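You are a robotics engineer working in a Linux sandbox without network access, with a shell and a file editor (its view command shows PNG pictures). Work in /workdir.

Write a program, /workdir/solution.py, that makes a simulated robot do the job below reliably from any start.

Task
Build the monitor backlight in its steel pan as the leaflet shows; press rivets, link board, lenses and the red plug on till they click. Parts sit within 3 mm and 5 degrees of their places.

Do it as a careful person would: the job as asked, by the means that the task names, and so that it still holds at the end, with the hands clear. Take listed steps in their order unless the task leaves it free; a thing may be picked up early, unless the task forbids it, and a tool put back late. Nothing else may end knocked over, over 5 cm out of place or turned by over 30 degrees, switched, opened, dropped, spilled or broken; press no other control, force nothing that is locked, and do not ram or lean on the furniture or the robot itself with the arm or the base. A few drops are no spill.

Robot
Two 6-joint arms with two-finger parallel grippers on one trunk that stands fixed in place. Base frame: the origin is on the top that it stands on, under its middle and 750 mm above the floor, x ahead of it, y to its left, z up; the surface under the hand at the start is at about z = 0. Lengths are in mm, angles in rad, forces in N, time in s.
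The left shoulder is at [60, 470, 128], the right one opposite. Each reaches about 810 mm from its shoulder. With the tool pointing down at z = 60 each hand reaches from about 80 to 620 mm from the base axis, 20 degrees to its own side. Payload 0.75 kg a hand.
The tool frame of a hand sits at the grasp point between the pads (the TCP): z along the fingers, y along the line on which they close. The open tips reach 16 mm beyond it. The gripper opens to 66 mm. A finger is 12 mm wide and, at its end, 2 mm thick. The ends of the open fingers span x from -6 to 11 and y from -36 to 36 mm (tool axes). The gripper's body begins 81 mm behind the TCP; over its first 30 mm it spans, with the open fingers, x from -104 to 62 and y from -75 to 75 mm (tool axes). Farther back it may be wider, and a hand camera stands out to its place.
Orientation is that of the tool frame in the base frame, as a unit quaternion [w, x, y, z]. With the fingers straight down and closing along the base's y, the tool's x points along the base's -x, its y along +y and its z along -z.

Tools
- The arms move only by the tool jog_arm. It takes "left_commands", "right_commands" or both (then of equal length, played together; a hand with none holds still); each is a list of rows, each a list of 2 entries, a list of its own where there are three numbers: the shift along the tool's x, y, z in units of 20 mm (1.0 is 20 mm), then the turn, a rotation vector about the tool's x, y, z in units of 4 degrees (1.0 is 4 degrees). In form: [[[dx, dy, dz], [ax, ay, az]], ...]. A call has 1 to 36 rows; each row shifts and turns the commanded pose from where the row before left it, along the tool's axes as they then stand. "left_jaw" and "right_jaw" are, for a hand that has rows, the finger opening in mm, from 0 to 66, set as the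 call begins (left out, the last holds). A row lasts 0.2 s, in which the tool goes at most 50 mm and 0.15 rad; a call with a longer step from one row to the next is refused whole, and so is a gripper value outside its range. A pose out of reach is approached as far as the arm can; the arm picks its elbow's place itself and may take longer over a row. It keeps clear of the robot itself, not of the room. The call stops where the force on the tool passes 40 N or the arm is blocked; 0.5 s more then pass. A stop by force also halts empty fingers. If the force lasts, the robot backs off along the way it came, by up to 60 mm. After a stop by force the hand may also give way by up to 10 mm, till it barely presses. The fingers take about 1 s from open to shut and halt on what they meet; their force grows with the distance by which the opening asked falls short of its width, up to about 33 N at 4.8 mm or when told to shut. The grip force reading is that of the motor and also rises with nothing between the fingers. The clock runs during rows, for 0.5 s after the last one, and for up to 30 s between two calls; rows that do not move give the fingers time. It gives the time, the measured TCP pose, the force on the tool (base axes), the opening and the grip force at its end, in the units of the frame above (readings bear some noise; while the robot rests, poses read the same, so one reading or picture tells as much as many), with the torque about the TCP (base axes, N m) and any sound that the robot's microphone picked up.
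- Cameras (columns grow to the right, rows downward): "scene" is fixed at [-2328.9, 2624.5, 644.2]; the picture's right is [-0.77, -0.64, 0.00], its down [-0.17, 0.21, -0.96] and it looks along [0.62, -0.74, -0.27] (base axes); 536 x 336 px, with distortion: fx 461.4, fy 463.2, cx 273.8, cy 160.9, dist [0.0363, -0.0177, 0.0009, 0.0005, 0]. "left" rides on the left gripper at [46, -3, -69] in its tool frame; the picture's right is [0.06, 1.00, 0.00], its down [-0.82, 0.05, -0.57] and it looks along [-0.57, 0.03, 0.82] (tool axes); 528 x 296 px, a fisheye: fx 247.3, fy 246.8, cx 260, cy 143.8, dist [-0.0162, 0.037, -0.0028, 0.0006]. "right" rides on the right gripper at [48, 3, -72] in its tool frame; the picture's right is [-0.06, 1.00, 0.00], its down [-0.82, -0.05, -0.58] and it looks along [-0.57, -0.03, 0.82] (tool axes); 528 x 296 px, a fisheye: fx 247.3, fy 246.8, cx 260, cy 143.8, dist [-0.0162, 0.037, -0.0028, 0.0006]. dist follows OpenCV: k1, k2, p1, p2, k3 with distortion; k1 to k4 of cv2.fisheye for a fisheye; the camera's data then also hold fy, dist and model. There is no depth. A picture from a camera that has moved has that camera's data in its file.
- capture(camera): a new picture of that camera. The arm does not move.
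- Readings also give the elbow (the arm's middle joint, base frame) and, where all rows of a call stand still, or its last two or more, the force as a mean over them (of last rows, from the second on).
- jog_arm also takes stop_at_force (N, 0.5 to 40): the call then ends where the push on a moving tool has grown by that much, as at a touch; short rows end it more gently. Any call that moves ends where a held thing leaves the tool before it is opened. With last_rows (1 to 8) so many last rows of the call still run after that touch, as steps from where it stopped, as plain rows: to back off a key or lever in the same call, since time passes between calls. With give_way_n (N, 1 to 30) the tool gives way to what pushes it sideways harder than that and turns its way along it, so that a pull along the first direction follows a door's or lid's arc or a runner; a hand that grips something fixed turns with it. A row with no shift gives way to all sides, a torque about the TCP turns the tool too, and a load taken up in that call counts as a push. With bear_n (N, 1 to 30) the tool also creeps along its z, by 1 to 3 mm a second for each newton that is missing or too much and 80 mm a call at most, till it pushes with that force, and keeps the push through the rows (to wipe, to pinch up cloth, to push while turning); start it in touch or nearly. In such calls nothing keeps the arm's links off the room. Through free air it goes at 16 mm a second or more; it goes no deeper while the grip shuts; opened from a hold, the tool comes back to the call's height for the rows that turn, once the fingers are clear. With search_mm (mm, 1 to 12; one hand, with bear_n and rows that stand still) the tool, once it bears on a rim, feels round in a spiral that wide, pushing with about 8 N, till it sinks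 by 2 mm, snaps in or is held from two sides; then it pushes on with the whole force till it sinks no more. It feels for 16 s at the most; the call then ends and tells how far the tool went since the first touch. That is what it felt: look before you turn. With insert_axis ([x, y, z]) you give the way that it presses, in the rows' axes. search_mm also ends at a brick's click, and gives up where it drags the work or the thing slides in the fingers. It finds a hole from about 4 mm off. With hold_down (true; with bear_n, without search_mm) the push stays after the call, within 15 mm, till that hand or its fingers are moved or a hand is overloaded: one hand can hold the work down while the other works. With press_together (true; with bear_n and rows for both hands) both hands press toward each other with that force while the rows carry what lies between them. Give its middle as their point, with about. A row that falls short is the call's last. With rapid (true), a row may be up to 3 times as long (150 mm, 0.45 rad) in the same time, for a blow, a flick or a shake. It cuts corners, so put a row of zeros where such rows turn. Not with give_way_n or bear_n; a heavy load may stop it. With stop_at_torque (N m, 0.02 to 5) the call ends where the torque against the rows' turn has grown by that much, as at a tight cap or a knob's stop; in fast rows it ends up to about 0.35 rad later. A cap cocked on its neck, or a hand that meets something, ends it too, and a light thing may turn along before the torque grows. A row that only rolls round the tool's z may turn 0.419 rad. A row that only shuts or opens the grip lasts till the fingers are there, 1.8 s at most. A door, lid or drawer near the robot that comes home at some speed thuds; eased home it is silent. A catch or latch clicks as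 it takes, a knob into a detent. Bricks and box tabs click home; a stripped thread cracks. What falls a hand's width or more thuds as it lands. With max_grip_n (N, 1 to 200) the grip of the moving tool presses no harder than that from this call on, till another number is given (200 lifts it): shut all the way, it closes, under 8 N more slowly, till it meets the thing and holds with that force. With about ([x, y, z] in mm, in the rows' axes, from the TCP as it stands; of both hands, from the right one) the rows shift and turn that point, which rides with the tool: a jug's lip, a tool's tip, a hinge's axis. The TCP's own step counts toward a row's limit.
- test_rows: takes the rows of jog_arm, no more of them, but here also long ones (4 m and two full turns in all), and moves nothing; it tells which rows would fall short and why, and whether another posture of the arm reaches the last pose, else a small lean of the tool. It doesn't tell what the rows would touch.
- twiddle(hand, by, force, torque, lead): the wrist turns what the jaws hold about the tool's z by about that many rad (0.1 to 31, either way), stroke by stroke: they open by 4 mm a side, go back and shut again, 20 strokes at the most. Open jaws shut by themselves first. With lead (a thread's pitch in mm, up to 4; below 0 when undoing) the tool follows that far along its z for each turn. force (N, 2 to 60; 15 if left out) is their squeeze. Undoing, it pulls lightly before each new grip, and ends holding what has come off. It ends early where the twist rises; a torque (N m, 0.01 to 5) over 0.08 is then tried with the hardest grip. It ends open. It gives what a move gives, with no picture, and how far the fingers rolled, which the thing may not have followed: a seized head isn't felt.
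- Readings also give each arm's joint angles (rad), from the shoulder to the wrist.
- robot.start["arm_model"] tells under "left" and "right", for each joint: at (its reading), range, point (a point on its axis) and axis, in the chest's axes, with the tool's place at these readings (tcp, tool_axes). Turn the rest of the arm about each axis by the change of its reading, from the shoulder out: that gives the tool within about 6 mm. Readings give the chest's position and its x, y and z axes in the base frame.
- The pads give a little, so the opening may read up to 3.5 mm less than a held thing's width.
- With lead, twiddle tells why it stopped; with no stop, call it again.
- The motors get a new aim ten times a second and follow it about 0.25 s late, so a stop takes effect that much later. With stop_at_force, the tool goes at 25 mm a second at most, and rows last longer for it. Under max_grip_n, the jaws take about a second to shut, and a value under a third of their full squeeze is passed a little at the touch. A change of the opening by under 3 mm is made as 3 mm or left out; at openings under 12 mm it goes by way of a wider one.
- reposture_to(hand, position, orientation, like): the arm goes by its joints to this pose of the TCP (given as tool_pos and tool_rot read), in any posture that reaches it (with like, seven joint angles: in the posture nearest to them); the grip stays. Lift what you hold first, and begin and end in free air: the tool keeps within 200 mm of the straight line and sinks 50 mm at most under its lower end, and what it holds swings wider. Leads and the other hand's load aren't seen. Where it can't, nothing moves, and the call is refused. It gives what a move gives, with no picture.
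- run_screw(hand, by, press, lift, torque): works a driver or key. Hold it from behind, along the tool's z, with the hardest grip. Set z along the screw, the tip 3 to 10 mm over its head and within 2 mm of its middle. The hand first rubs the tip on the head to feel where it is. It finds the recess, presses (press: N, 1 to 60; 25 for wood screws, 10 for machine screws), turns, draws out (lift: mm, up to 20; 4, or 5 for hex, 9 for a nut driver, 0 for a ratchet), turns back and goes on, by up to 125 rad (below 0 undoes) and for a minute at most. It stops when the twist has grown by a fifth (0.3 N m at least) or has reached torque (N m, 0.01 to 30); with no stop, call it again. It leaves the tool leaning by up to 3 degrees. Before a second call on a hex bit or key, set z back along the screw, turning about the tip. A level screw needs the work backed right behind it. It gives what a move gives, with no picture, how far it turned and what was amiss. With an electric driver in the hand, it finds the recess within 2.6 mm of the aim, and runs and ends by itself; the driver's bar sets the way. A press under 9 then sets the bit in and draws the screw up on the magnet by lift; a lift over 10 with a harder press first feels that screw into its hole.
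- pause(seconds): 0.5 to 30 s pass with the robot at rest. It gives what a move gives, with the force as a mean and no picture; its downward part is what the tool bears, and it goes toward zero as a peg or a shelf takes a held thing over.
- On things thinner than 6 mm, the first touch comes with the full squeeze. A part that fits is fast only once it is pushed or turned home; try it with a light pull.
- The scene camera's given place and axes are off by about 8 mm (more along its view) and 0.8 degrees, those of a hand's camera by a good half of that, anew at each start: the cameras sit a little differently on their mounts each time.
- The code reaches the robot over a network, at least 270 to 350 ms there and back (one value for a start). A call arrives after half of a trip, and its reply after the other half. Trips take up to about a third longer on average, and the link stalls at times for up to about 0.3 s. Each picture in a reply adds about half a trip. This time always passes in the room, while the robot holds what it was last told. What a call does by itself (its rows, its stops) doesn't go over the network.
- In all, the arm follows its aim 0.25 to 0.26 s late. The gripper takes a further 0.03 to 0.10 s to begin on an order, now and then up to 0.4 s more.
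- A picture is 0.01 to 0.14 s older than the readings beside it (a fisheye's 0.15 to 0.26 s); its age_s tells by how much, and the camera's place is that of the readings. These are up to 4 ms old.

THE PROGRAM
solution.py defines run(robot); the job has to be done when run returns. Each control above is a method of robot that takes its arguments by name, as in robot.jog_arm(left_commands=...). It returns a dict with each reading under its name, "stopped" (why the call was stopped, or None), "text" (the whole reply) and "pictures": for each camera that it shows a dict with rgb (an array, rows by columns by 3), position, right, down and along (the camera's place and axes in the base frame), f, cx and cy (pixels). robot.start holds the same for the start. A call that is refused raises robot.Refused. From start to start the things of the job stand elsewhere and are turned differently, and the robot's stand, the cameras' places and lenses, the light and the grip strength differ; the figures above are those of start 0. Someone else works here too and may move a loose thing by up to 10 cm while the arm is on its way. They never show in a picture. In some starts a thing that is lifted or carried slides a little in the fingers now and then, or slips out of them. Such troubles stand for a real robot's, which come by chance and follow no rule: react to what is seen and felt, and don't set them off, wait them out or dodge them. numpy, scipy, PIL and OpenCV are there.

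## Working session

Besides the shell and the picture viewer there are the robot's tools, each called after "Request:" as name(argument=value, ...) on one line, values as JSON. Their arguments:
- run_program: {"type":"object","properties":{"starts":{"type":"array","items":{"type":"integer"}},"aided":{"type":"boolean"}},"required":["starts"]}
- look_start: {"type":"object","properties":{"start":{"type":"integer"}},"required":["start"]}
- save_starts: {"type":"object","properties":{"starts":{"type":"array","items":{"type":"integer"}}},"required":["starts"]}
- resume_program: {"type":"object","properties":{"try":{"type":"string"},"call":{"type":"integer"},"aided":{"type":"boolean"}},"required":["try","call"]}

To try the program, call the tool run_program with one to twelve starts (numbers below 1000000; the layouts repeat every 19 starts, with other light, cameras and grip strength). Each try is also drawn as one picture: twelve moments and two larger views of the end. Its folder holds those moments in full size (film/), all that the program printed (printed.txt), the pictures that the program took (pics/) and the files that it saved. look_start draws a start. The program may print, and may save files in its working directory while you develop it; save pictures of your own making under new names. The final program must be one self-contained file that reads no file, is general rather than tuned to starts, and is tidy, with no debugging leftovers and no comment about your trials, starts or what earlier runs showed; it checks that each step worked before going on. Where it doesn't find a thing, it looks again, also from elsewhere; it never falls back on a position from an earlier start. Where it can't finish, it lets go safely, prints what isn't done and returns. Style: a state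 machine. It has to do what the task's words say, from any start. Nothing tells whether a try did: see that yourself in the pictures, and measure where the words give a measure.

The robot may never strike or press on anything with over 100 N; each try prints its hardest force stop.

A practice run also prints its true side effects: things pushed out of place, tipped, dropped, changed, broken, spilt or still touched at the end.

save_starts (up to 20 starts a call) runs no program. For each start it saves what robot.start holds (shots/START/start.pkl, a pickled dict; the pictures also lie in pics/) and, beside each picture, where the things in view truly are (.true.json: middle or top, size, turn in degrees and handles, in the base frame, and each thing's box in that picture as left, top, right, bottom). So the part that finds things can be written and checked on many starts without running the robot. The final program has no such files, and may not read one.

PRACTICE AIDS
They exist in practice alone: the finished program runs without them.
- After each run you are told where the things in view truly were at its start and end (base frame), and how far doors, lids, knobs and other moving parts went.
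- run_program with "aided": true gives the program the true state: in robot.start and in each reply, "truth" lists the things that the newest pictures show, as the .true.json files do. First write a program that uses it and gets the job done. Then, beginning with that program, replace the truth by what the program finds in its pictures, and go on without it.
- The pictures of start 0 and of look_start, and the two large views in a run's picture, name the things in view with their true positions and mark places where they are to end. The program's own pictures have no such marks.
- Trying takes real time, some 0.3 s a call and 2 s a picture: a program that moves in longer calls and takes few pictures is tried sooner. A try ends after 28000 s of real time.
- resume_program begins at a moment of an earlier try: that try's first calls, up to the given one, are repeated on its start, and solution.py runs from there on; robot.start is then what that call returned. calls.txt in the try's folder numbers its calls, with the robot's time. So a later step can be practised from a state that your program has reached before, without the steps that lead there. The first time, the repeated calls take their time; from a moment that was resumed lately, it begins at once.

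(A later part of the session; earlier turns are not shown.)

Request:
run_program(starts=[57,62,64,65,71,72,73,74,75,60,66,68], aided=true)

```text
start 57: the program ran to its end; ended at 2571 s after 1275 calls; force stops 0; side effects: none; picture: runs/029_start57/film.png
truly, at the start (base frame, mm): white light bar middle [378.0, 180.0, 19.0], turned 0.0 degrees; white light bar middle [378.0, 245.0, 19.0], turned 0.0 degrees; round lens middle [474.0, 29.0, 12.0], turned 139.0 degrees; round lens middle [411.0, -237.0, 12.0], turned 120.0 degrees; round lens middle [395.0, -331.0, 9.0], turned 1.0 degrees; black push rivet middle [428.0, -146.0, 13.0], turned -64.0 degrees; round lens middle [518.0, -159.0, 12.0], turned 158.0 degrees; round lens middle [481.0, -331.0, 9.0], turned 111.0 degrees; round lens middle [544.0, -315.0, 9.0], turned 24.0 degrees; black push rivet middle [358.0, -255.0, 17.0], turned -90.0 degrees; green link board middle [296.0, -285.0, 15.0], turned 90.0 degrees; red power plug middle [430.0, 135.0, 13.0], turned -62.0 degrees; steel backlight pan middle [378.0, -5.0, 17.0], turned -90.0 degrees; black kit board middle [378.0, -5.0, 8.0], turned -90.0 degrees; red power lead middle [438.0, 109.0, 29.0]; leaflet middle [646.0, -5.0, 133.0], turned -90.0 degrees
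truly, at the end (base frame, mm): white light bar middle [344.0, -5.0, 19.0], turned -90.0 degrees; white light bar middle [412.0, -6.0, 19.0], turned -90.0 degrees; round lens middle [345.0, 41.0, 23.0], turned 180.0 degrees; round lens middle [412.0, -64.0, 23.0], turned 24.0 degrees; black push rivet middle [411.0, -93.0, 19.0], turned 16.0 degrees; green link board middle [379.0, 87.0, 27.0], turned -90.0 degrees; red power plug middle [527.0, 38.0, 17.0], turned 37.0 degrees; yellow cloth middle [404.0, 422.0, 22.0], its own corners [[294.0, 391.0, 1.0], [417.0, 385.0, 1.0], [448.0, 503.0, 1.0], [375.0, 368.0, 22.0]], 18% lying open; coils carton middle [308.0, 434.0, -194.0], turned -91.0 degrees; black kit board middle [378.0, -5.0, 8.0], turned -90.0 degrees; steel backlight pan middle [378.0, -5.0, 17.0], turned -90.0 degrees; red power lead middle [491.0, 47.0, 32.0]; sockets carton middle [428.0, 434.0, -196.0], turned -95.0 degrees; bezel clips carton middle [688.0, 345.0, 21.0], turned -96.0 degrees; hinges carton middle [678.0, 465.0, 26.0], turned -93.0 degrees; feet carton middle [688.0, -435.0, 25.0], turned -83.0 degrees
S B:igaf--ci B:igafci R:igafcPcPcigigaf-cPRigafciigLigafcPc R:igLigafcPc K:igafc L:igigafc L:igafc L:igafciPc L:iS L:igLigafc L:ig L:ig L:igaf-----af-----aLigafc L:igafc P:igLigigigigaLigigigigigiigigiS P:iiSS P:igigiS P:igiigiSS P:igX. | 11/12 stopped in row 5 (right hand@228 cpu 216 real 4013

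start 62: the program ran to its end; ended at 1084 s after 566 calls; force stops 0; side effects: none; picture: runs/029_start62/film.png
truly, at the start (base frame, mm): white light bar middle [278.0, 180.0, 19.0], turned 0.0 degrees; white light bar middle [278.0, 245.0, 19.0], turned 0.0 degrees; round lens middle [410.0, -182.0, 12.0], turned 70.0 degrees; round lens middle [444.0, -237.0, 9.0], turned -84.0 degrees; round lens middle [319.0, -315.0, 12.0], turned 89.0 degrees; black push rivet middle [290.0, -162.0, 13.0], turned -2.0 degrees; round lens middle [387.0, -74.0, 12.0], turned 69.0 degrees; round lens middle [395.0, -331.0, 9.0], turned -69.0 degrees; round lens middle [428.0, -288.0, 12.0], turned -167.0 degrees; black push rivet middle [226.0, -217.0, 13.0], turned -43.0 degrees; green link board middle [195.0, -352.0, 8.0], turned 92.0 degrees; red power plug middle [409.0, 108.0, 13.0], turned -1.0 degrees; red power lead middle [364.0, 110.0, 13.0]; steel backlight pan middle [278.0, -5.0, 17.0], turned -90.0 degrees; black kit board middle [278.0, -5.0, 8.0], turned -90.0 degrees; leaflet middle [546.0, -5.0, 133.0], turned -90.0 degrees
truly, at the end (base frame, mm): white light bar middle [311.0, -6.0, 19.0], turned -90.0 degrees; white light bar middle [244.0, -5.0, 19.0], turned -90.0 degrees; round lens middle [244.0, -11.0, 23.0], turned 75.0 degrees; round lens middle [244.0, -63.0, 23.0], turned 28.0 degrees; round lens middle [312.0, 40.0, 23.0], turned 118.0 degrees; black push rivet middle [312.0, -94.0, 19.0], turned -19.0 degrees; round lens middle [311.0, -12.0, 23.0], turned 72.0 degrees; round lens middle [311.0, -64.0, 23.0], turned 71.0 degrees; round lens middle [244.0, 41.0, 23.0], turned -136.0 degrees; black push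 rivet middle [244.0, -94.0, 19.0], turned -52.0 degrees; green link board middle [278.0, 86.0, 27.0], turned -90.0 degrees; red power plug middle [277.0, 86.0, 38.0], turned -90.0 degrees; yellow cloth middle [304.0, 422.0, 22.0], its own corners [[194.0, 391.0, 1.0], [318.0, 385.0, 1.0], [348.0, 502.0, 1.0], [275.0, 368.0, 22.0]], 18% lying open; red power lead middle [317.0, 86.0, 34.0]; bezel clips carton middle [588.0, 345.0, 21.0], turned -96.0 degrees; hinges carton middle [578.0, 465.0, 26.0], turned -93.0 degrees
truly, parts that move: spares box lid flap turns from 90 (shut) to 0 (open) degrees: 0 at the start, 0 to 0 on the way, 0 at the end; spares box lid turns from 90 (shut) to 0 (open) degrees: -0 at the start, -0 to -0 on the way, -0 at the end
S B:igafci B:igafci R:igLigafc R:igiS R:igaf-c K:igafc L:igafc L:igafcigafc L:igafcigafc L:igafc L:ig L:igafcPc L:igLigafc P:igafcA. | 12/12 cpu 76 real 1761

start 64: the program ran to its end; ended at 575 s after 246 calls; force stops 0; side effects: none; picture: runs/029_start64/film.png
truly, at the start (base frame, mm): white light bar middle [328.0, 230.0, 19.0], turned 0.0 degrees; white light bar middle [328.0, 295.0, 19.0], turned 0.0 degrees; round lens middle [429.0, -91.0, 12.0], turned 40.0 degrees; round lens middle [351.0, -282.0, 9.0], turned 153.0 degrees; round lens middle [422.0, -252.0, 12.0], turned 85.0 degrees; black push rivet middle [476.0, -99.0, 13.0], turned 36.0 degrees; round lens middle [417.0, 187.0, 12.0], turned 96.0 degrees; round lens middle [462.0, -177.0, 12.0], turned 142.0 degrees; round lens middle [345.0, -215.0, 12.0], turned -13.0 degrees; black push rivet middle [240.0, -283.0, 6.0], turned 170.0 degrees; green link board middle [238.0, -180.0, 15.0], turned 0.0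 degrees; red power plug middle [429.0, 59.0, 13.0], turned 9.0 degrees; steel backlight pan middle [328.0, 45.0, 17.0], turned -90.0 degrees; red power lead middle [430.0, 109.0, 23.0]; black kit board middle [328.0, 45.0, 8.0], turned -90.0 degrees; leaflet middle [601.0, 30.0, 133.0], turned -89.0 degrees
truly, at the end (base frame, mm): white light bar middle [362.0, 45.0, 19.0], turned -90.0 degrees; white light bar middle [294.0, 45.0, 19.0], turned -90.0 degrees; round lens middle [429.0, -91.0, 12.0], turned 40.0 degrees; round lens middle [351.0, -282.0, 9.0], turned 153.0 degrees; round lens middle [422.0, -252.0, 12.0], turned 85.0 degrees; black push rivet middle [362.0, -43.0, 19.0], turned -169.0 degrees; round lens middle [417.0, 187.0, 12.0], turned 96.0 degrees; round lens middle [462.0, -177.0, 12.0], turned 142.0 degrees; round lens middle [345.0, -215.0, 12.0], turned -13.0 degrees; black push rivet middle [240.0, -283.0, 6.0], turned 170.0 degrees; red power plug middle [429.0, 59.0, 13.0], turned 10.0 degrees; yellow cloth middle [354.0, 472.0, 22.0], its own corners [[244.0, 441.0, 1.0], [367.0, 435.0, 1.0], [398.0, 553.0, 1.0], [325.0, 418.0, 22.0]], 18% lying open; red power lead middle [430.0, 109.0, 23.0]; steel backlight pan middle [328.0, 45.0, 17.0], turned -90.0 degrees; black kit board middle [328.0, 45.0, 8.0], turned -90.0 degrees; coils carton middle [258.0, 484.0, -194.0], turned -91.0 degrees
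S B:igafci B:igaf-ci R:ig R:igafc R:ig R:ig R:ig R:ig R:ig R:ig R:ig R:ig R:ig R:ig R:ig R:ig R:ig R:ig R:ig R:ig R:ig R:ig R:ig R:ig R:ig R:ig R:ig R:igX. | 3/12 cpu 76 real 873

start 65: the program ran to its end; ended at 1164 s after 636 calls; force stops 0; side effects: none; picture: runs/029_start65/film.png
truly, at the start (base frame, mm): white light bar middle [278.0, 230.0, 19.0], turned 0.0 degrees; white light bar middle [278.0, 295.0, 19.0], turned 0.0 degrees; round lens middle [372.0, 32.0, 12.0], turned -113.0 degrees; round lens middle [403.0, -282.0, 9.0], turned 163.0 degrees; round lens middle [443.0, -254.0, 9.0], turned 138.0 degrees; black push rivet middle [385.0, -32.0, 13.0], turned -27.0 degrees; round lens middle [413.0, -207.0, 12.0], turned -13.0 degrees; round lens middle [305.0, -245.0, 12.0], turned 163.0 degrees; black push rivet middle [263.0, -231.0, 13.0], turned -77.0 degrees; green link board middle [232.0, -175.0, 15.0], turned -93.0 degrees; red power plug middle [329.0, 187.0, 13.0], turned -10.0 degrees; red power lead middle [370.0, 161.0, 19.0]; steel backlight pan middle [278.0, 45.0, 17.0], turned -90.0 degrees; black kit board middle [278.0, 45.0, 8.0], turned -90.0 degrees; leaflet middle [546.0, 45.0, 133.0], turned -90.0 degrees; yellow cloth middle [304.0, 472.0, 22.0], its own corners [[194.0, 441.0, 1.0], [317.0, 435.0, 1.0], [348.0, 553.0, 1.0], [275.0, 418.0, 22.0]], 18% lying open
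truly, at the end (base frame, mm): white light bar middle [312.0, 45.0, 19.0], turned -90.0 degrees; white light bar middle [243.0, 44.0, 19.0], turned -90.0 degrees; round lens middle [312.0, 91.0, 23.0], turned -168.0 degrees; round lens middle [312.0, -13.0, 23.0], turned 87.0 degrees; round lens middle [243.0, -14.0, 23.0], turned -74.0 degrees; black push rivet middle [244.0, -44.0, 19.0], turned 128.0 degrees; round lens middle [243.0, 38.0, 23.0], turned 156.0 degrees; round lens middle [243.0, 90.0, 23.0], turned -6.0 degrees; round lens middle [312.0, 39.0, 23.0], turned 161.0 degrees; black push rivet middle [312.0, -43.0, 19.0], turned 119.0 degrees; green link board middle [277.0, 137.0, 27.0], turned 90.0 degrees; red power plug middle [277.0, 136.0, 38.0], turned -89.0 degrees; yellow cloth middle [304.0, 472.0, 22.0], its own corners [[194.0, 441.0, 1.0], [317.0, 435.0, 1.0], [348.0, 553.0, 1.0], [275.0, 418.0, 22.0]], 18% lying open; red power lead middle [340.0, 140.0, 43.0]; steel backlight pan middle [277.0, 45.0, 17.0], turned -90.0 degrees; black kit board middle [278.0, 45.0, 8.0], turned -90.0 degrees
S B:igafci B:igafci R:igafcPc R:igafc K:igafc L:igaf-cPc L:iS L:igafc L:igafc L:igafcigaf-----af-----af-----aLigafcPc L:igigaLigaf-cPc L:igaf-c P:igafcA. | 12/12 cpu 76 real 1892

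start 71: the program ran to its end; ended at 985 s after 564 calls; force stops 0; side effects: none; picture: runs/029_start71/film.png
truly, at the start (base frame, mm): white light bar middle [328.0, 230.0, 19.0], turned 0.0 degrees; white light bar middle [328.0, 295.0, 19.0], turned 0.0 degrees; round lens middle [426.0, 49.0, 12.0], turned 166.0 degrees; round lens middle [516.0, -187.0, 5.0], turned 77.0 degrees; round lens middle [416.0, -192.0, 12.0], turned 83.0 degrees; black push rivet middle [361.0, -96.0, 13.0], turned -67.0 degrees; round lens middle [368.0, -143.0, 12.0], turned 87.0 degrees; round lens middle [435.0, -253.0, 12.0], turned -32.0 degrees; round lens middle [339.0, -265.0, 12.0], turned -126.0 degrees; black push rivet middle [280.0, -178.0, 13.0], turned 90.0 degrees; green link board middle [244.0, -284.0, 13.0], turned -32.0 degrees; red power plug middle [322.0, 104.0, 16.0], turned 12.0 degrees; red power lead middle [378.0, 121.0, 37.0]; steel backlight pan middle [328.0, 45.0, 17.0], turned -90.0 degrees; black kit board middle [328.0, 45.0, 8.0], turned -90.0 degrees; leaflet middle [596.0, 45.0, 133.0], turned -90.0 degrees
truly, at the end (base frame, mm): white light bar middle [361.0, 44.0, 19.0], turned -90.0 degrees; white light bar middle [290.0, 44.0, 19.0], turned -93.0 degrees; round lens middle [516.0, -187.0, 5.0], turned 77.0 degrees; round lens middle [416.0, -192.0, 12.0], turned 83.0 degrees; black push rivet middle [362.0, -43.0, 19.0], turned -24.0 degrees; round lens middle [368.0, -143.0, 12.0], turned 87.0 degrees; round lens middle [435.0, -253.0, 12.0], turned -32.0 degrees; round lens middle [339.0, -265.0, 12.0], turned -126.0 degrees; black push rivet middle [291.0, -51.0, 26.0], turned 83.0 degrees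; green link board middle [244.0, -284.0, 13.0], turned -32.0 degrees; red power plug middle [404.0, 192.0, 13.0], turned 137.0 degrees; yellow cloth middle [354.0, 472.0, 22.0], its own corners [[244.0, 441.0, 1.0], [367.0, 435.0, 1.0], [398.0, 553.0, 1.0], [325.0, 418.0, 22.0]], 18% lying open; red power lead middle [417.0, 138.0, 36.0]; steel backlight pan middle [328.0, 45.0, 17.0], turned -90.0 degrees; black kit board middle [328.0, 45.0, 8.0], turned -90.0 degrees; coils carton middle [258.0, 484.0, -194.0], turned -91.0 degrees
S P:igLi B:igafci B:igafci R:igLigaf--c R:igaf-----af-cigaf--cigigigaaaaLigaaf-----af-----aLigaf-----af-----af-----XL. | 3/12 cpu 65 real 1596

start 72: the program ran to its end; ended at 1174 s after 628 calls; force stops 0; side effects: none; picture: runs/029_start72/film.png
truly, at the start (base frame, mm): white light bar middle [328.0, 230.0, 19.0], turned 0.0 degrees; white light bar middle [328.0, 295.0, 19.0], turned 0.0 degrees; round lens middle [468.0, 147.0, 12.0], turned -100.0 degrees; round lens middle [486.0, -218.0, 12.0], turned 42.0 degrees; round lens middle [344.0, -301.0, 5.0], turned -106.0 degrees; black push rivet middle [469.0, -73.0, 13.0], turned 13.0 degrees; round lens middle [320.0, -128.0, 12.0], turned 140.0 degrees; round lens middle [351.0, -183.0, 12.0], turned 93.0 degrees; round lens middle [497.0, -280.0, 5.0], turned -17.0 degrees; black push rivet middle [257.0, -231.0, 13.0], turned -12.0 degrees; green link board middle [307.0, -284.0, 12.0], turned -3.0 degrees; red power plug middle [423.0, 18.0, 14.0], turned -39.0 degrees; red power lead middle [425.0, 80.0, 27.0]; steel backlight pan middle [328.0, 45.0, 17.0], turned -90.0 degrees; black kit board middle [328.0, 45.0, 8.0], turned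 -90.0 degrees; leaflet middle [599.0, 65.0, 133.0], turned -90.0 degrees
truly, at the end (base frame, mm): white light bar middle [361.0, 46.0, 19.0], turned -90.0 degrees; white light bar middle [277.0, 53.0, 14.0], turned -87.0 degrees; round lens middle [486.0, -218.0, 12.0], turned 42.0 degrees; round lens middle [344.0, -301.0, 5.0], turned -106.0 degrees; black push rivet middle [271.0, -49.0, 20.0], turned 34.0 degrees; round lens middle [320.0, -128.0, 12.0], turned 140.0 degrees; round lens middle [351.0, -183.0, 12.0], turned 93.0 degrees; round lens middle [497.0, -280.0, 5.0], turned -17.0 degrees; green link board middle [307.0, -284.0, 12.0], turned -3.0 degrees; yellow cloth middle [354.0, 472.0, 22.0], its own corners [[244.0, 441.0, 1.0], [367.0, 435.0, 1.0], [398.0, 553.0, 1.0], [325.0, 418.0, 22.0]], 18% lying open; steel backlight pan middle [328.0, 46.0, 17.0], turned -90.0 degrees; black kit board middle [328.0, 45.0, 8.0], turned -90.0 degrees; coils carton middle [258.0, 484.0, -194.0], turned -91.0 degrees; sockets carton middle [378.0, 484.0, -196.0], turned -95.0 degrees; bezel clips carton middle [638.0, 395.0, 21.0], turned -96.0 degrees; feet carton middle [638.0, -385.0, 25.0], turned -83.0 degrees
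S B:igafci B:igafci R:igafc R:igLigaf-ciPcigLigafcPciPcigigaafcigafcigafcig R:ig R:ig R:igafciigig R:ig R:igLigaaaaLigaaafciigXL. | 3/12 cpu 83 real 1768

start 73: the program ran to its end; ended at 1330 s after 712 calls; force stops 0; side effects: none; picture: runs/029_start73/film.png
truly, at the start (base frame, mm): white light bar middle [328.0, 230.0, 19.0], turned 0.0 degrees; white light bar middle [328.0, 295.0, 19.0], turned 0.0 degrees; round lens middle [455.0, 84.0, 12.0], turned 102.0 degrees; round lens middle [365.0, -281.0, 9.0], turned 22.0 degrees; round lens middle [482.0, -241.0, 12.0], turned 169.0 degrees; black push rivet middle [423.0, -57.0, 13.0], turned -9.0 degrees; round lens middle [421.0, 69.0, 12.0], turned 95.0 degrees; round lens middle [399.0, -239.0, 12.0], turned -72.0 degrees; round lens middle [467.0, -207.0, 12.0], turned -84.0 degrees; black push rivet middle [321.0, -350.0, 6.0], turned -44.0 degrees; green link board middle [257.0, -168.0, 15.0], turned -155.0 degrees; red power plug middle [443.0, 121.0, 13.0], turned 26.0 degrees; steel backlight pan middle [328.0, 45.0, 17.0], turned -90.0 degrees; red power lead middle [414.0, 138.0, 23.0]; black kit board middle [328.0, 45.0, 8.0], turned -90.0 degrees; leaflet middle [596.0, 45.0, 133.0], turned -90.0 degrees
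truly, at the end (base frame, mm): white light bar middle [347.0, 47.0, 14.0], turned -90.0 degrees; white light bar middle [295.0, 45.0, 19.0], turned -90.0 degrees; round lens middle [455.0, 84.0, 12.0], turned 102.0 degrees; round lens middle [365.0, -281.0, 9.0], turned 25.0 degrees; round lens middle [482.0, -241.0, 12.0], turned 169.0 degrees; black push rivet middle [370.0, -46.0, 17.0], turned -153.0 degrees; round lens middle [399.0, -239.0, 12.0], turned -72.0 degrees; round lens middle [467.0, -207.0, 12.0], turned -84.0 degrees; black push rivet middle [334.0, -22.0, 20.0], turned -104.0 degrees; green link board middle [214.0, -140.0, 15.0], turned -150.0 degrees; red power plug middle [444.0, 121.0, 13.0], turned 30.0 degrees; yellow cloth middle [354.0, 472.0, 22.0], its own corners [[244.0, 441.0, 1.0], [368.0, 435.0, 1.0], [398.0, 552.0, 1.0], [325.0, 418.0, 22.0]], 18% lying open; red power lead middle [414.0, 139.0, 23.0]; steel backlight pan middle [329.0, 45.0, 17.0], turned -90.0 degrees; black kit board middle [328.0, 45.0, 8.0], turned -90.0 degrees; coils carton middle [258.0, 484.0, -194.0], turned -91.0 degrees
S B:igafci B:igafci R:igaf-----af-----afcigaf-----aaaLiigLigLigLigafcigigig R:igLigigigLigafcig R:ig R:igigafcigLigafcigLigafciS R:X. | 2/12 cpu 95 real 1975

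start 74: the program ran to its end; ended at 1640 s after 903 calls; force stops 0; side effects: none; picture: runs/029_start74/film.png
truly, at the start (base frame, mm): white light bar middle [378.0, 230.0, 19.0], turned 0.0 degrees; white light bar middle [378.0, 295.0, 19.0], turned 0.0 degrees; round lens middle [412.0, -281.0, 9.0], turned -177.0 degrees; round lens middle [499.0, -273.0, 12.0], turned 50.0 degrees; black push rivet middle [519.0, 9.0, 13.0], turned 24.0 degrees; round lens middle [532.0, -237.0, 12.0], turned -106.0 degrees; round lens middle [388.0, -225.0, 12.0], turned 36.0 degrees; black push rivet middle [338.0, -257.0, 13.0], turned -25.0 degrees; green link board middle [288.0, -180.0, 15.0], turned 0.0 degrees; red power plug middle [376.0, 98.0, 16.0], turned -74.0 degrees; red power lead middle [414.0, 81.0, 18.0]; steel backlight pan middle [378.0, 45.0, 17.0], turned -90.0 degrees; black kit board middle [378.0, 45.0, 8.0], turned -90.0 degrees; leaflet middle [650.0, 67.0, 133.0], turned -91.0 degrees; feet carton middle [688.0, -385.0, 25.0], turned -83.0 degrees; yellow cloth middle [404.0, 472.0, 22.0], its own corners [[294.0, 441.0, 1.0], [418.0, 435.0, 1.0], [448.0, 552.0, 1.0], [375.0, 418.0, 22.0]], 18% lying open
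truly, at the end (base frame, mm): white light bar middle [413.0, 45.0, 19.0], turned -89.0 degrees; white light bar middle [344.0, 45.0, 19.0], turned -90.0 degrees; round lens middle [520.0, -82.0, 12.0], turned 180.0 degrees; round lens middle [412.0, -281.0, 9.0], turned -177.0 degrees; round lens middle [499.0, -273.0, 12.0], turned 50.0 degrees; black push rivet middle [519.0, 9.0, 13.0], turned 24.0 degrees; round lens middle [484.0, -88.0, 12.0], turned 61.0 degrees; round lens middle [532.0, -237.0, 12.0], turned -106.0 degrees; round lens middle [388.0, -225.0, 12.0], turned 36.0 degrees; black push rivet middle [410.0, -44.0, 26.0], turned -71.0 degrees; green link board middle [288.0, -180.0, 15.0], turned 0.0 degrees; yellow cloth middle [404.0, 472.0, 22.0], its own corners [[294.0, 441.0, 1.0], [418.0, 435.0, 1.0], [448.0, 552.0, 1.0], [375.0, 418.0, 22.0]], 18% lying open; steel backlight pan middle [378.0, 45.0, 17.0], turned -90.0 degrees; black kit board middle [378.0, 45.0, 8.0], turned -90.0 degrees; coils carton middle [308.0, 484.0, -194.0], turned -91.0 degrees; sockets carton middle [428.0, 484.0, -196.0], turned -95.0 degrees
S P:igLi B:igafci B:igafci R:igafcPcPcigigafcigafcigafcPcigafcigafciPciPcigafcigafciPcPcigafcPciPcigafcPcPcigafcigafcigafcPciPcigigafcPcPcigigigXL. | 2/12 cpu 94 real 2552

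start 75: the program ran to its end; ended at 1359 s after 726 calls; force stops 0; side effects: none; picture: runs/029_start75/film.png
truly, at the start (base frame, mm): white light bar middle [328.0, 230.0, 19.0], turned 0.0 degrees; white light bar middle [328.0, 295.0, 19.0], turned 0.0 degrees; round lens middle [462.0, 90.0, 12.0], turned -1.0 degrees; round lens middle [434.0, -281.0, 9.0], turned 150.0 degrees; round lens middle [479.0, -267.0, 12.0], turned -57.0 degrees; round lens middle [323.0, 185.0, 12.0], turned 135.0 degrees; round lens middle [434.0, -208.0, 12.0], turned -138.0 degrees; round lens middle [481.0, -230.0, 12.0], turned 33.0 degrees; black push rivet middle [291.0, -183.0, 13.0], turned -33.0 degrees; green link board middle [289.0, -266.0, 15.0], turned -1.0 degrees; red power plug middle [440.0, 122.0, 13.0], turned -49.0 degrees; steel backlight pan middle [328.0, 45.0, 17.0], turned -90.0 degrees; black kit board middle [328.0, 45.0, 8.0], turned -90.0 degrees; red power lead middle [431.0, 150.0, 14.0]; leaflet middle [596.0, 45.0, 133.0], turned -90.0 degrees; yellow cloth middle [354.0, 472.0, 22.0], its own corners [[244.0, 441.0, 1.0], [367.0, 435.0, 1.0], [398.0, 553.0, 1.0], [325.0, 418.0, 22.0]], 18% lying open
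truly, at the end (base frame, mm): white light bar middle [361.0, 46.0, 19.0], turned -90.0 degrees; white light bar middle [293.0, 45.0, 19.0], turned -90.0 degrees; round lens middle [361.0, 92.0, 23.0], turned -20.0 degrees; round lens middle [361.0, -12.0, 23.0], turned -7.0 degrees; round lens middle [293.0, 39.0, 23.0], turned 164.0 degrees; round lens middle [361.0, 40.0, 23.0], turned 74.0 degrees; round lens middle [293.0, 91.0, 23.0], turned 50.0 degrees; black push rivet middle [362.0, -42.0, 19.0], turned -43.0 degrees; green link board middle [327.0, 138.0, 27.0], turned -89.0 degrees; red power plug middle [327.0, 138.0, 38.0], turned 90.0 degrees; yellow cloth middle [354.0, 472.0, 22.0], its own corners [[244.0, 441.0, 1.0], [367.0, 435.0, 1.0], [398.0, 553.0, 1.0], [325.0, 418.0, 22.0]], 18% lying open; red power lead middle [356.0, 131.0, 44.0]; steel backlight pan middle [328.0, 46.0, 17.0], turned -90.0 degrees; black kit board middle [328.0, 45.0, 8.0], turned -90.0 degrees; coils carton middle [258.0, 484.0, -194.0], turned -91.0 degrees; feet carton middle [638.0, -385.0, 25.0], turned -83.0 degrees
S B:igafci B:igafci R:igLigLigaf-----af-c R:igLigaf---cPc K:igafc L:igafc L:igafc L:igafc L:igafc L:igaf-----aLigafc L:igafc P:igLigaLigiSS P:igaf-----af-cA. | 12/12 cpu 102 real 2267

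start 60: the program ran to its end; ended at 903 s after 453 calls; force stops 0; side effects: none; picture: runs/029_start60/film.png
truly, at the start (base frame, mm): white light bar middle [278.0, 180.0, 19.0], turned 0.0 degrees; white light bar middle [278.0, 245.0, 19.0], turned 0.0 degrees; round lens middle [266.0, -162.0, 12.0], turned -116.0 degrees; round lens middle [432.0, -334.0, 5.0], turned -144.0 degrees; round lens middle [410.0, -292.0, 12.0], turned -54.0 degrees; black push rivet middle [409.0, 79.0, 13.0], turned -54.0 degrees; round lens middle [305.0, -158.0, 12.0], turned 61.0 degrees; round lens middle [424.0, -236.0, 12.0], turned -62.0 degrees; round lens middle [308.0, -242.0, 12.0], turned -15.0 degrees; black push rivet middle [236.0, -383.0, 6.0], turned 86.0 degrees; green link board middle [190.0, -288.0, 15.0], turned 163.0 degrees; red power plug middle [272.0, 54.0, 16.0], turned 6.0 degrees; red power lead middle [329.0, 68.0, 37.0]; steel backlight pan middle [278.0, -5.0, 17.0], turned -90.0 degrees; black kit board middle [278.0, -5.0, 8.0], turned -90.0 degrees; leaflet middle [546.0, -5.0, 133.0], turned -90.0 degrees
truly, at the end (base frame, mm): white light bar middle [312.0, -4.0, 19.0], turned -90.0 degrees; white light bar middle [245.0, -5.0, 19.0], turned -90.0 degrees; round lens middle [432.0, -334.0, 5.0], turned -144.0 degrees; round lens middle [410.0, -292.0, 12.0], turned -54.0 degrees; black push rivet middle [411.0, 73.0, 13.0], turned -63.0 degrees; round lens middle [424.0, -236.0, 12.0], turned -62.0 degrees; round lens middle [308.0, -242.0, 12.0], turned -15.0 degrees; black push rivet middle [312.0, -93.0, 19.0], turned 124.0 degrees; green link board middle [190.0, -288.0, 15.0], turned 163.0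 degrees; red power plug middle [391.0, 33.0, 16.0], turned -79.0 degrees; yellow cloth middle [304.0, 422.0, 22.0], its own corners [[194.0, 391.0, 1.0], [318.0, 385.0, 1.0], [348.0, 502.0, 1.0], [275.0, 368.0, 22.0]], 18% lying open; red power lead middle [386.0, 67.0, 28.0]; bezel clips carton middle [588.0, 345.0, 21.0], turned -96.0 degrees; hinges carton middle [578.0, 465.0, 26.0], turned -93.0 degrees; feet carton middle [588.0, -435.0, 25.0], turned -83.0 degrees; coils carton middle [208.0, 434.0, -194.0], turned -91.0 degrees
S P:igLi B:igaf-ci B:igafci R:igafc R:iS R:iS R:iSS R:iS R:ig R:ig R:ig R:ig R:ig R:ig R:ig R:ig R:ig R:ig R:ig R:ig R:iSX. | 3/12 cpu 100 real 1304

start 66: the program ran to its end; ended at 1084 s after 580 calls; force stops 0; side effects: none; picture: runs/029_start66/film.png
truly, at the start (base frame, mm): white light bar middle [378.0, 230.0, 19.0], turned 0.0 degrees; white light bar middle [378.0, 295.0, 19.0], turned 0.0 degrees; round lens middle [484.0, -61.0, 12.0], turned 176.0 degrees; round lens middle [443.0, -232.0, 12.0], turned 148.0 degrees; round lens middle [443.0, -273.0, 12.0], turned -163.0 degrees; black push rivet middle [472.0, -22.0, 13.0], turned 48.0 degrees; round lens middle [403.0, -180.0, 12.0], turned -113.0 degrees; round lens middle [516.0, -181.0, 12.0], turned -147.0 degrees; black push rivet middle [301.0, -158.0, 13.0], turned -72.0 degrees; green link board middle [320.0, -307.0, 12.0], turned 25.0 degrees; red power plug middle [485.0, 75.0, 13.0], turned -75.0 degrees; steel backlight pan middle [378.0, 45.0, 17.0], turned -90.0 degrees; black kit board middle [378.0, 45.0, 8.0], turned -90.0 degrees; red power lead middle [495.0, 119.0, 14.0]; leaflet middle [646.0, 45.0, 133.0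], turned -90.0 degrees; yellow cloth middle [404.0, 472.0, 22.0], its own corners [[294.0, 441.0, 1.0], [418.0, 435.0, 1.0], [448.0, 552.0, 1.0], [375.0, 418.0, 22.0]], 18% lying open
truly, at the end (base frame, mm): white light bar middle [412.0, 45.0, 19.0], turned -90.0 degrees; white light bar middle [343.0, 45.0, 19.0], turned -90.0 degrees; round lens middle [412.0, -13.0, 23.0], turned -169.0 degrees; round lens middle [344.0, 91.0, 23.0], turned -53.0 degrees; round lens middle [343.0, -13.0, 23.0], turned -57.0 degrees; black push rivet middle [343.0, -43.0, 19.0], turned 125.0 degrees; round lens middle [412.0, 91.0, 23.0], turned 44.0 degrees; round lens middle [343.0, 39.0, 23.0], turned -111.0 degrees; round lens middle [412.0, 39.0, 23.0], turned -158.0 degrees; black push rivet middle [411.0, -43.0, 19.0], turned 137.0 degrees; green link board middle [378.0, 137.0, 27.0], turned -90.0 degrees; red power plug middle [378.0, 137.0, 38.0], turned -90.0 degrees; yellow cloth middle [404.0, 472.0, 22.0], its own corners [[294.0, 441.0, 1.0], [418.0, 435.0, 1.0], [448.0, 552.0, 1.0], [375.0, 418.0, 22.0]], 18% lying open; red power lead middle [429.0, 105.0, 32.0]; steel backlight pan middle [378.0, 45.0, 17.0], turned -90.0 degrees; black kit board middle [378.0, 45.0, 8.0], turned -90.0 degrees
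truly, parts that move: spares box lid flap turns from 90 (shut) to 0 (open) degrees: 0 at the start, 0 to 0 on the way, 0 at the end; spares box lid turns from 90 (shut) to 0 (open) degrees: -0 at the start, -0 to -0 on the way, -0 at the end
S B:igafci B:igafci R:igigafc R:igLigafcPc K:igafc L:igigafc L:igafc L:igaf-c L:igafc L:igigafc L:igafcigLigLigafc P:igigaf---cA. | 12/12 cpu 77 real 1717

start 68: the program ran to its end; ended at 1570 s after 851 calls; force stops 0; side effects: none; picture: runs/029_start68/film.png
truly, at the start (base frame, mm): white light bar middle [328.0, 180.0, 19.0], turned 0.0 degrees; white light bar middle [328.0, 245.0, 19.0], turned 0.0 degrees; round lens middle [454.0, -183.0, 12.0], turned 44.0 degrees; round lens middle [379.0, -308.0, 12.0], turned -54.0 degrees; round lens middle [454.0, -285.0, 12.0], turned -63.0 degrees; black push rivet middle [437.0, 43.0, 13.0], turned -59.0 degrees; round lens middle [391.0, -211.0, 12.0], turned -126.0 degrees; round lens middle [497.0, -326.0, 5.0], turned 125.0 degrees; round lens middle [343.0, -273.0, 12.0], turned 28.0 degrees; black push rivet middle [271.0, -261.0, 13.0], turned 14.0 degrees; green link board middle [231.0, -336.0, 12.0], turned 135.0 degrees; red power plug middle [383.0, 134.0, 13.0], turned 105.0 degrees; steel backlight pan middle [328.0, -5.0, 17.0], turned -90.0 degrees; black kit board middle [328.0, -5.0, 8.0], turned -90.0 degrees; red power lead middle [423.0, 87.0, 16.0]; leaflet middle [596.0, -5.0, 133.0], turned -90.0 degrees
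truly, at the end (base frame, mm): white light bar middle [361.0, -6.0, 19.0], turned -90.0 degrees; white light bar middle [293.0, -6.0, 19.0], turned -90.0 degrees; round lens middle [361.0, -64.0, 23.0], turned 46.0 degrees; round lens middle [293.0, -12.0, 23.0], turned -23.0 degrees; round lens middle [361.0, -12.0, 23.0], turned -43.0 degrees; black push rivet middle [293.0, -94.0, 19.0], turned 135.0 degrees; round lens middle [361.0, 40.0, 23.0], turned 99.0 degrees; round lens middle [293.0, -64.0, 23.0], turned -166.0 degrees; round lens middle [293.0, 40.0, 23.0], turned -58.0 degrees; black push rivet middle [361.0, -94.0, 19.0], turned 30.0 degrees; green link board middle [327.0, 86.0, 27.0], turned -90.0 degrees; red power plug middle [327.0, 86.0, 38.0], turned -90.0 degrees; yellow cloth middle [354.0, 422.0, 22.0], its own corners [[244.0, 391.0, 1.0], [367.0, 385.0, 1.0], [398.0, 503.0, 1.0], [325.0, 368.0, 22.0]], 18% lying open; red power lead middle [377.0, 65.0, 48.0]; coils carton middle [258.0, 434.0, -194.0], turned -91.0 degrees; black kit board middle [328.0, -5.0, 8.0], turned -90.0 degrees
truly, parts that move: spares box lid flap turns from 90 (shut) to 0 (open) degrees: 0 at the start, 0 to 0 on the way, 0 at the end; spares box lid turns from 90 (shut) to 0 (open) degrees: -0 at the start, -0 to -0 on the way, -0 at the end
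S B:igafci B:igafci R:igLigLigLigaLigLigLigaLigafc R:igLigafcPc K:igafc L:igafcPc L:igafciPcigafc L:igafc L:igafcigigafcPc L:igafcPc L:igaf--c P:igLigigigafciPcA. | 12/12 cpu 102 real 2405
```

```bash
cd /workdir; sort -k2 -n /tmp/mon.txt | tail -1; pkill -f mon.sh
f(){ awk '/^INSPECT rivet/{f=1} /^INSPECT link/{f=0} f' runs/029_start$1/log.txt | cut -c1-150 | grep -v "^CHOOSE\|    pan \|    hand \|cord end\|    load (.[^,]\|load (0, [13]\|load (0, 0, [-3]\|load (3" ; }; f 74 | head -120
```

```text
01:32:46 2580 8.24
INSPECT rivet n=132 t=268.9
    seen rivet [ -36.39 -296.94   12.5 ] 0.54 0.57 [-0.53 -0.84  0.09]
    belief [ -36.4 -296.9   12.5] tilt 85 truth [-3.6 -5.1  0.5] 91 cpu 1.0
GRASP rivet n=138 t=281.7
    plan right True 2.43 [-45, 40] 24.6 [ 34.08 -88.45  17.99]
    pre 0.96 68 [-0.34 -0.39  0.24]
    at [0.51 1.54 0.3 ]
    grip 10.7 11.6
ALIGN rivet n=147 t=298.6
    watch inf -24.19 1.3 150 [-0.37 -0.78 -0.5 ] 0.47
    load (0, 0, 0) 0.83 76 [ 0.16  0.09 -0.59] [ 0.08 -3.84  1.01] [0.13 0.05 0.25]
    bearer 0.96 26 [-0.    0.03 -0.  ] off [ 0.08 -0.41 -0.  ]
    belief [ 35.9 -89.2  33.3] tilt 3 truth [ 0.1 -0.8  5.7] 177 cpu 0.4
FIT rivet n=152 t=308.2
    tap [0. 0.] [ 0.57 -0.35  3.  ]
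    push 16 [ 0.35 -0.62  1.43] False
    push 23 [ 0.3  -0.66  1.17] False
    push 13 [ 0.13 -0.69  1.4 ] False
    push 32 [ 0.09 -0.59  0.86] False
CHECK rivet n=162 t=327.0
    after 1.0 57 [ 0.68 -1.73  0.9 ] False
    belief [ 34.8 -90.1  20. ] tilt 0 truth [0.2 0.1 6. ] 180 cpu 0.1
PRESS rivet n=163 t=327.0
    poke [ 1.34 -0.57  2.61]
    poke 23 [ 0.86 -0.14  0.11] False
    poke 32 [ 0.76 -0.15 -0.09] False
CHECK rivet n=176 t=354.7
    after 1.0 58 [ 1.29 -0.97  0.88] False
    belief [ 35.4 -89.4  19.9] tilt 1 truth [-0.4  0.4  6.1] 180 cpu 0.1
PRESS rivet n=177 t=354.7
    poke [1.57 0.31 4.41]
    poke 23 [ 0.03 -0.38  0.12] False
    poke 32 [ 0.03 -0.28 -0.08] False
CHECK rivet n=189 t=372.7
    belief [ 34.1 -88.4  19.1] tilt 0 truth [ 0.9 -0.6  6.9] 180 cpu 0.0
INSPECT rivet n=189 t=372.7
    seen rivet [ 35.47 -89.3   19.48] 0.45 0.96 [ 0.   -0.03  1.  ]
    belief [ 35.5 -89.3  19.5] tilt 1 truth [-0.5  0.3  6.5] 180 cpu 1.2
GRASP rivet n=193 t=382.7
    plan right True 0.28 [-11, -10] 24.6 [ 34.12 -88.41  18.05]
    pre 0.92 63 [ 0.11  0.06 -0.04]
    at [0.48 1.12 2.73]
    at [-1.04  0.79  2.32]
    at [0.95 0.39 2.52]
    grip 25.2 11.6
INSPECT rivet n=209 t=409.6
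    seen rivet [ 35.54 -89.38  19.66] 0.41 0.91 [-0.01 -0.02  1.  ]
    belief [ 35.5 -89.4  19.7] tilt 1 truth [-0.5  0.4  6.3] 180 cpu 1.0
GRASP rivet n=213 t=416.1
    plan right True 0.52 [10, 10] 24.6 [ 34.12 -88.41  18.05]
    pre 0.97 59 [-0.1  -0.05  0.02]
    at [1.16 0.21 1.06]
    grip 10.4 11.6
ALIGN rivet n=222 t=430.8
    watch 6.01 45.96 0.0 210 [ 0.32 -0.9  -0.31] 0.57
    load (0, 0, 0) 0.52 114 [-0.04  0.82 -3.59] [2.01 6.42 0.24] [0.12 0.07 0.17]
    bearer 0.9 506 [0.12 0.17 0.04] off [ 0.21 -0.23  0.04]
    belief [ 35.3 -89.9  33.9] tilt 2 truth [-1.3 -0.1  3.1] 179 cpu 0.8
FIT rivet n=231 t=446.1
    tap [0. 0.] [0.42 0.57 3.72]
    push 16 [0.31 0.76 3.52] False
    push 23 [0.34 0.85 3.32] False
    push 13 [0.27 0.79 3.32] False
    push 32 [0.26 0.32 1.15] False
CHECK rivet n=241 t=464.5
    after 0.25 63 [0.79 0.15 0.  ] False
    belief [ 34.3 -88.2  19.1] tilt 0 truth [-3.3  0.2  6.9] 180 cpu 0.2
INSPECT rivet n=242 t=464.5
    seen rivet [ 30.96 -87.98  19.75] 0.59 0.9 [-0.03 -0.02  1.  ]
    belief [ 31.  -88.   19.7] tilt 2 truth [ 0.  -0.   6.3] 180 cpu 1.1
GRASP rivet n=246 t=474.8
    plan right True 0.49 [10, 10] 24.6 [ 34.29 -88.21  18.07]
    pre 0.92 61 [0.03 0.05 0.03]
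    at [0.68 0.57 0.43]
    grip 10.7 11.6
ALIGN rivet n=255 t=491.1
    watch 5.97 46.27 0.0 210 [ 0.72 -0.62 -0.31] 0.56
    load (0, 0, 0) 0.69 107 [-0.16  0.87 -3.25] [ 0.08 -1.16 -0.01] [0.11 0.06 0.18]
    bearer 0.46 491 [-0.33 -0.02 -0.01] off [-0.12 -0.26  0.03]
    belief [ 34.2 -89.7  32.8] tilt 1 truth [-1.2 -0.3  5.2] 179 cpu 0.6
FIT rivet n=264 t=506.2
    tap [0. 0.] [-0.58  1.19  2.67]
    push 16 [-0.25  0.87  1.77] False
    push 23 [-0.26  0.94  1.37] False
    push 13 [-0.33  0.99  1.48] False
    push 32 [-0.26  0.8   1.3 ] False
CHECK rivet n=274 t=524.5
    after 0.29 63 [ 0.83  0.29 -0.21] False
    belief [ 33.9 -88.3  19.1] tilt 0 truth [-2.9  1.3  6.9] 180 cpu 0.1
INSPECT rivet n=275 t=524.5
    seen rivet [ 31.03 -87.14  19.63] 0.63 0.83 [-0.04 -0.02  1.  ]
    belief [ 31.  -87.1  19.6] tilt 3 truth [-0.   0.1  6.4] 180 cpu 1.2
GRASP rivet n=279 t=534.3
    plan right True 0.5 [9, 10] 24.6 [ 33.94 -88.28  18.09]
    pre 0.92 61 [0.04 0.02 0.06]
    at [ 0.36 -0.95  0.98]
    grip 10.4 11.6
ALIGN rivet n=288 t=550.1
    watch 5.98 46.02 0.0 210 [ 0.72 -0.62 -0.31] 0.56
    load (0, 0, 0) 0.5 100 [-2.85  0.76  1.14] [-0.44 10.01  0.17] [0.14 0.07 0.23]
    bearer 0.51 486 [0.07 0.36 0.03] off [-0.05  0.1   0.06]
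    belief [ 35.1 -89.9  26.6] tilt 10 truth [-2.1  0.9 10.4] 179 cpu 0.9
FIT rivet n=297 t=565.5
    tap [0. 0.] [0.38 0.09 3.78]
    push 16 [-1.24 -1.74 -2.24] False
    push 23 [-0.59 -2.89 -4.2 ] False
    push 13 [-0.81 -3.08 -4.02] False
    push 32 [-0.88 -2.94 -4.4 ] False
CHECK rivet n=307 t=583.8
    after 0.96 48 [-1.42 -0.49  0.48] False
    belief [ 32.6 -88.5  19.6] tilt 0 truth [-0.6  0.5  6.4] 180 cpu 0.1
PRESS rivet n=308 t=583.8
    poke [-1.06 -0.59  2.31]
    poke 23 [-2.02 -1.53  0.02] False
    poke 32 [-2.05 -1.54 -0.19] False
CHECK rivet n=320 t=603.1
    after 0.25 56 [ 0.16  0.58 -0.03] False
    belief [ 34.  -88.   19.1] tilt 0 truth [-3.  -2.   6.9] 180 cpu 0.1
INSPECT rivet n=321 t=603.1
    seen rivet [ 31.28 -90.26  19.81] 0.5 0.92 [ 0.01 -0.03  1.  ]
```

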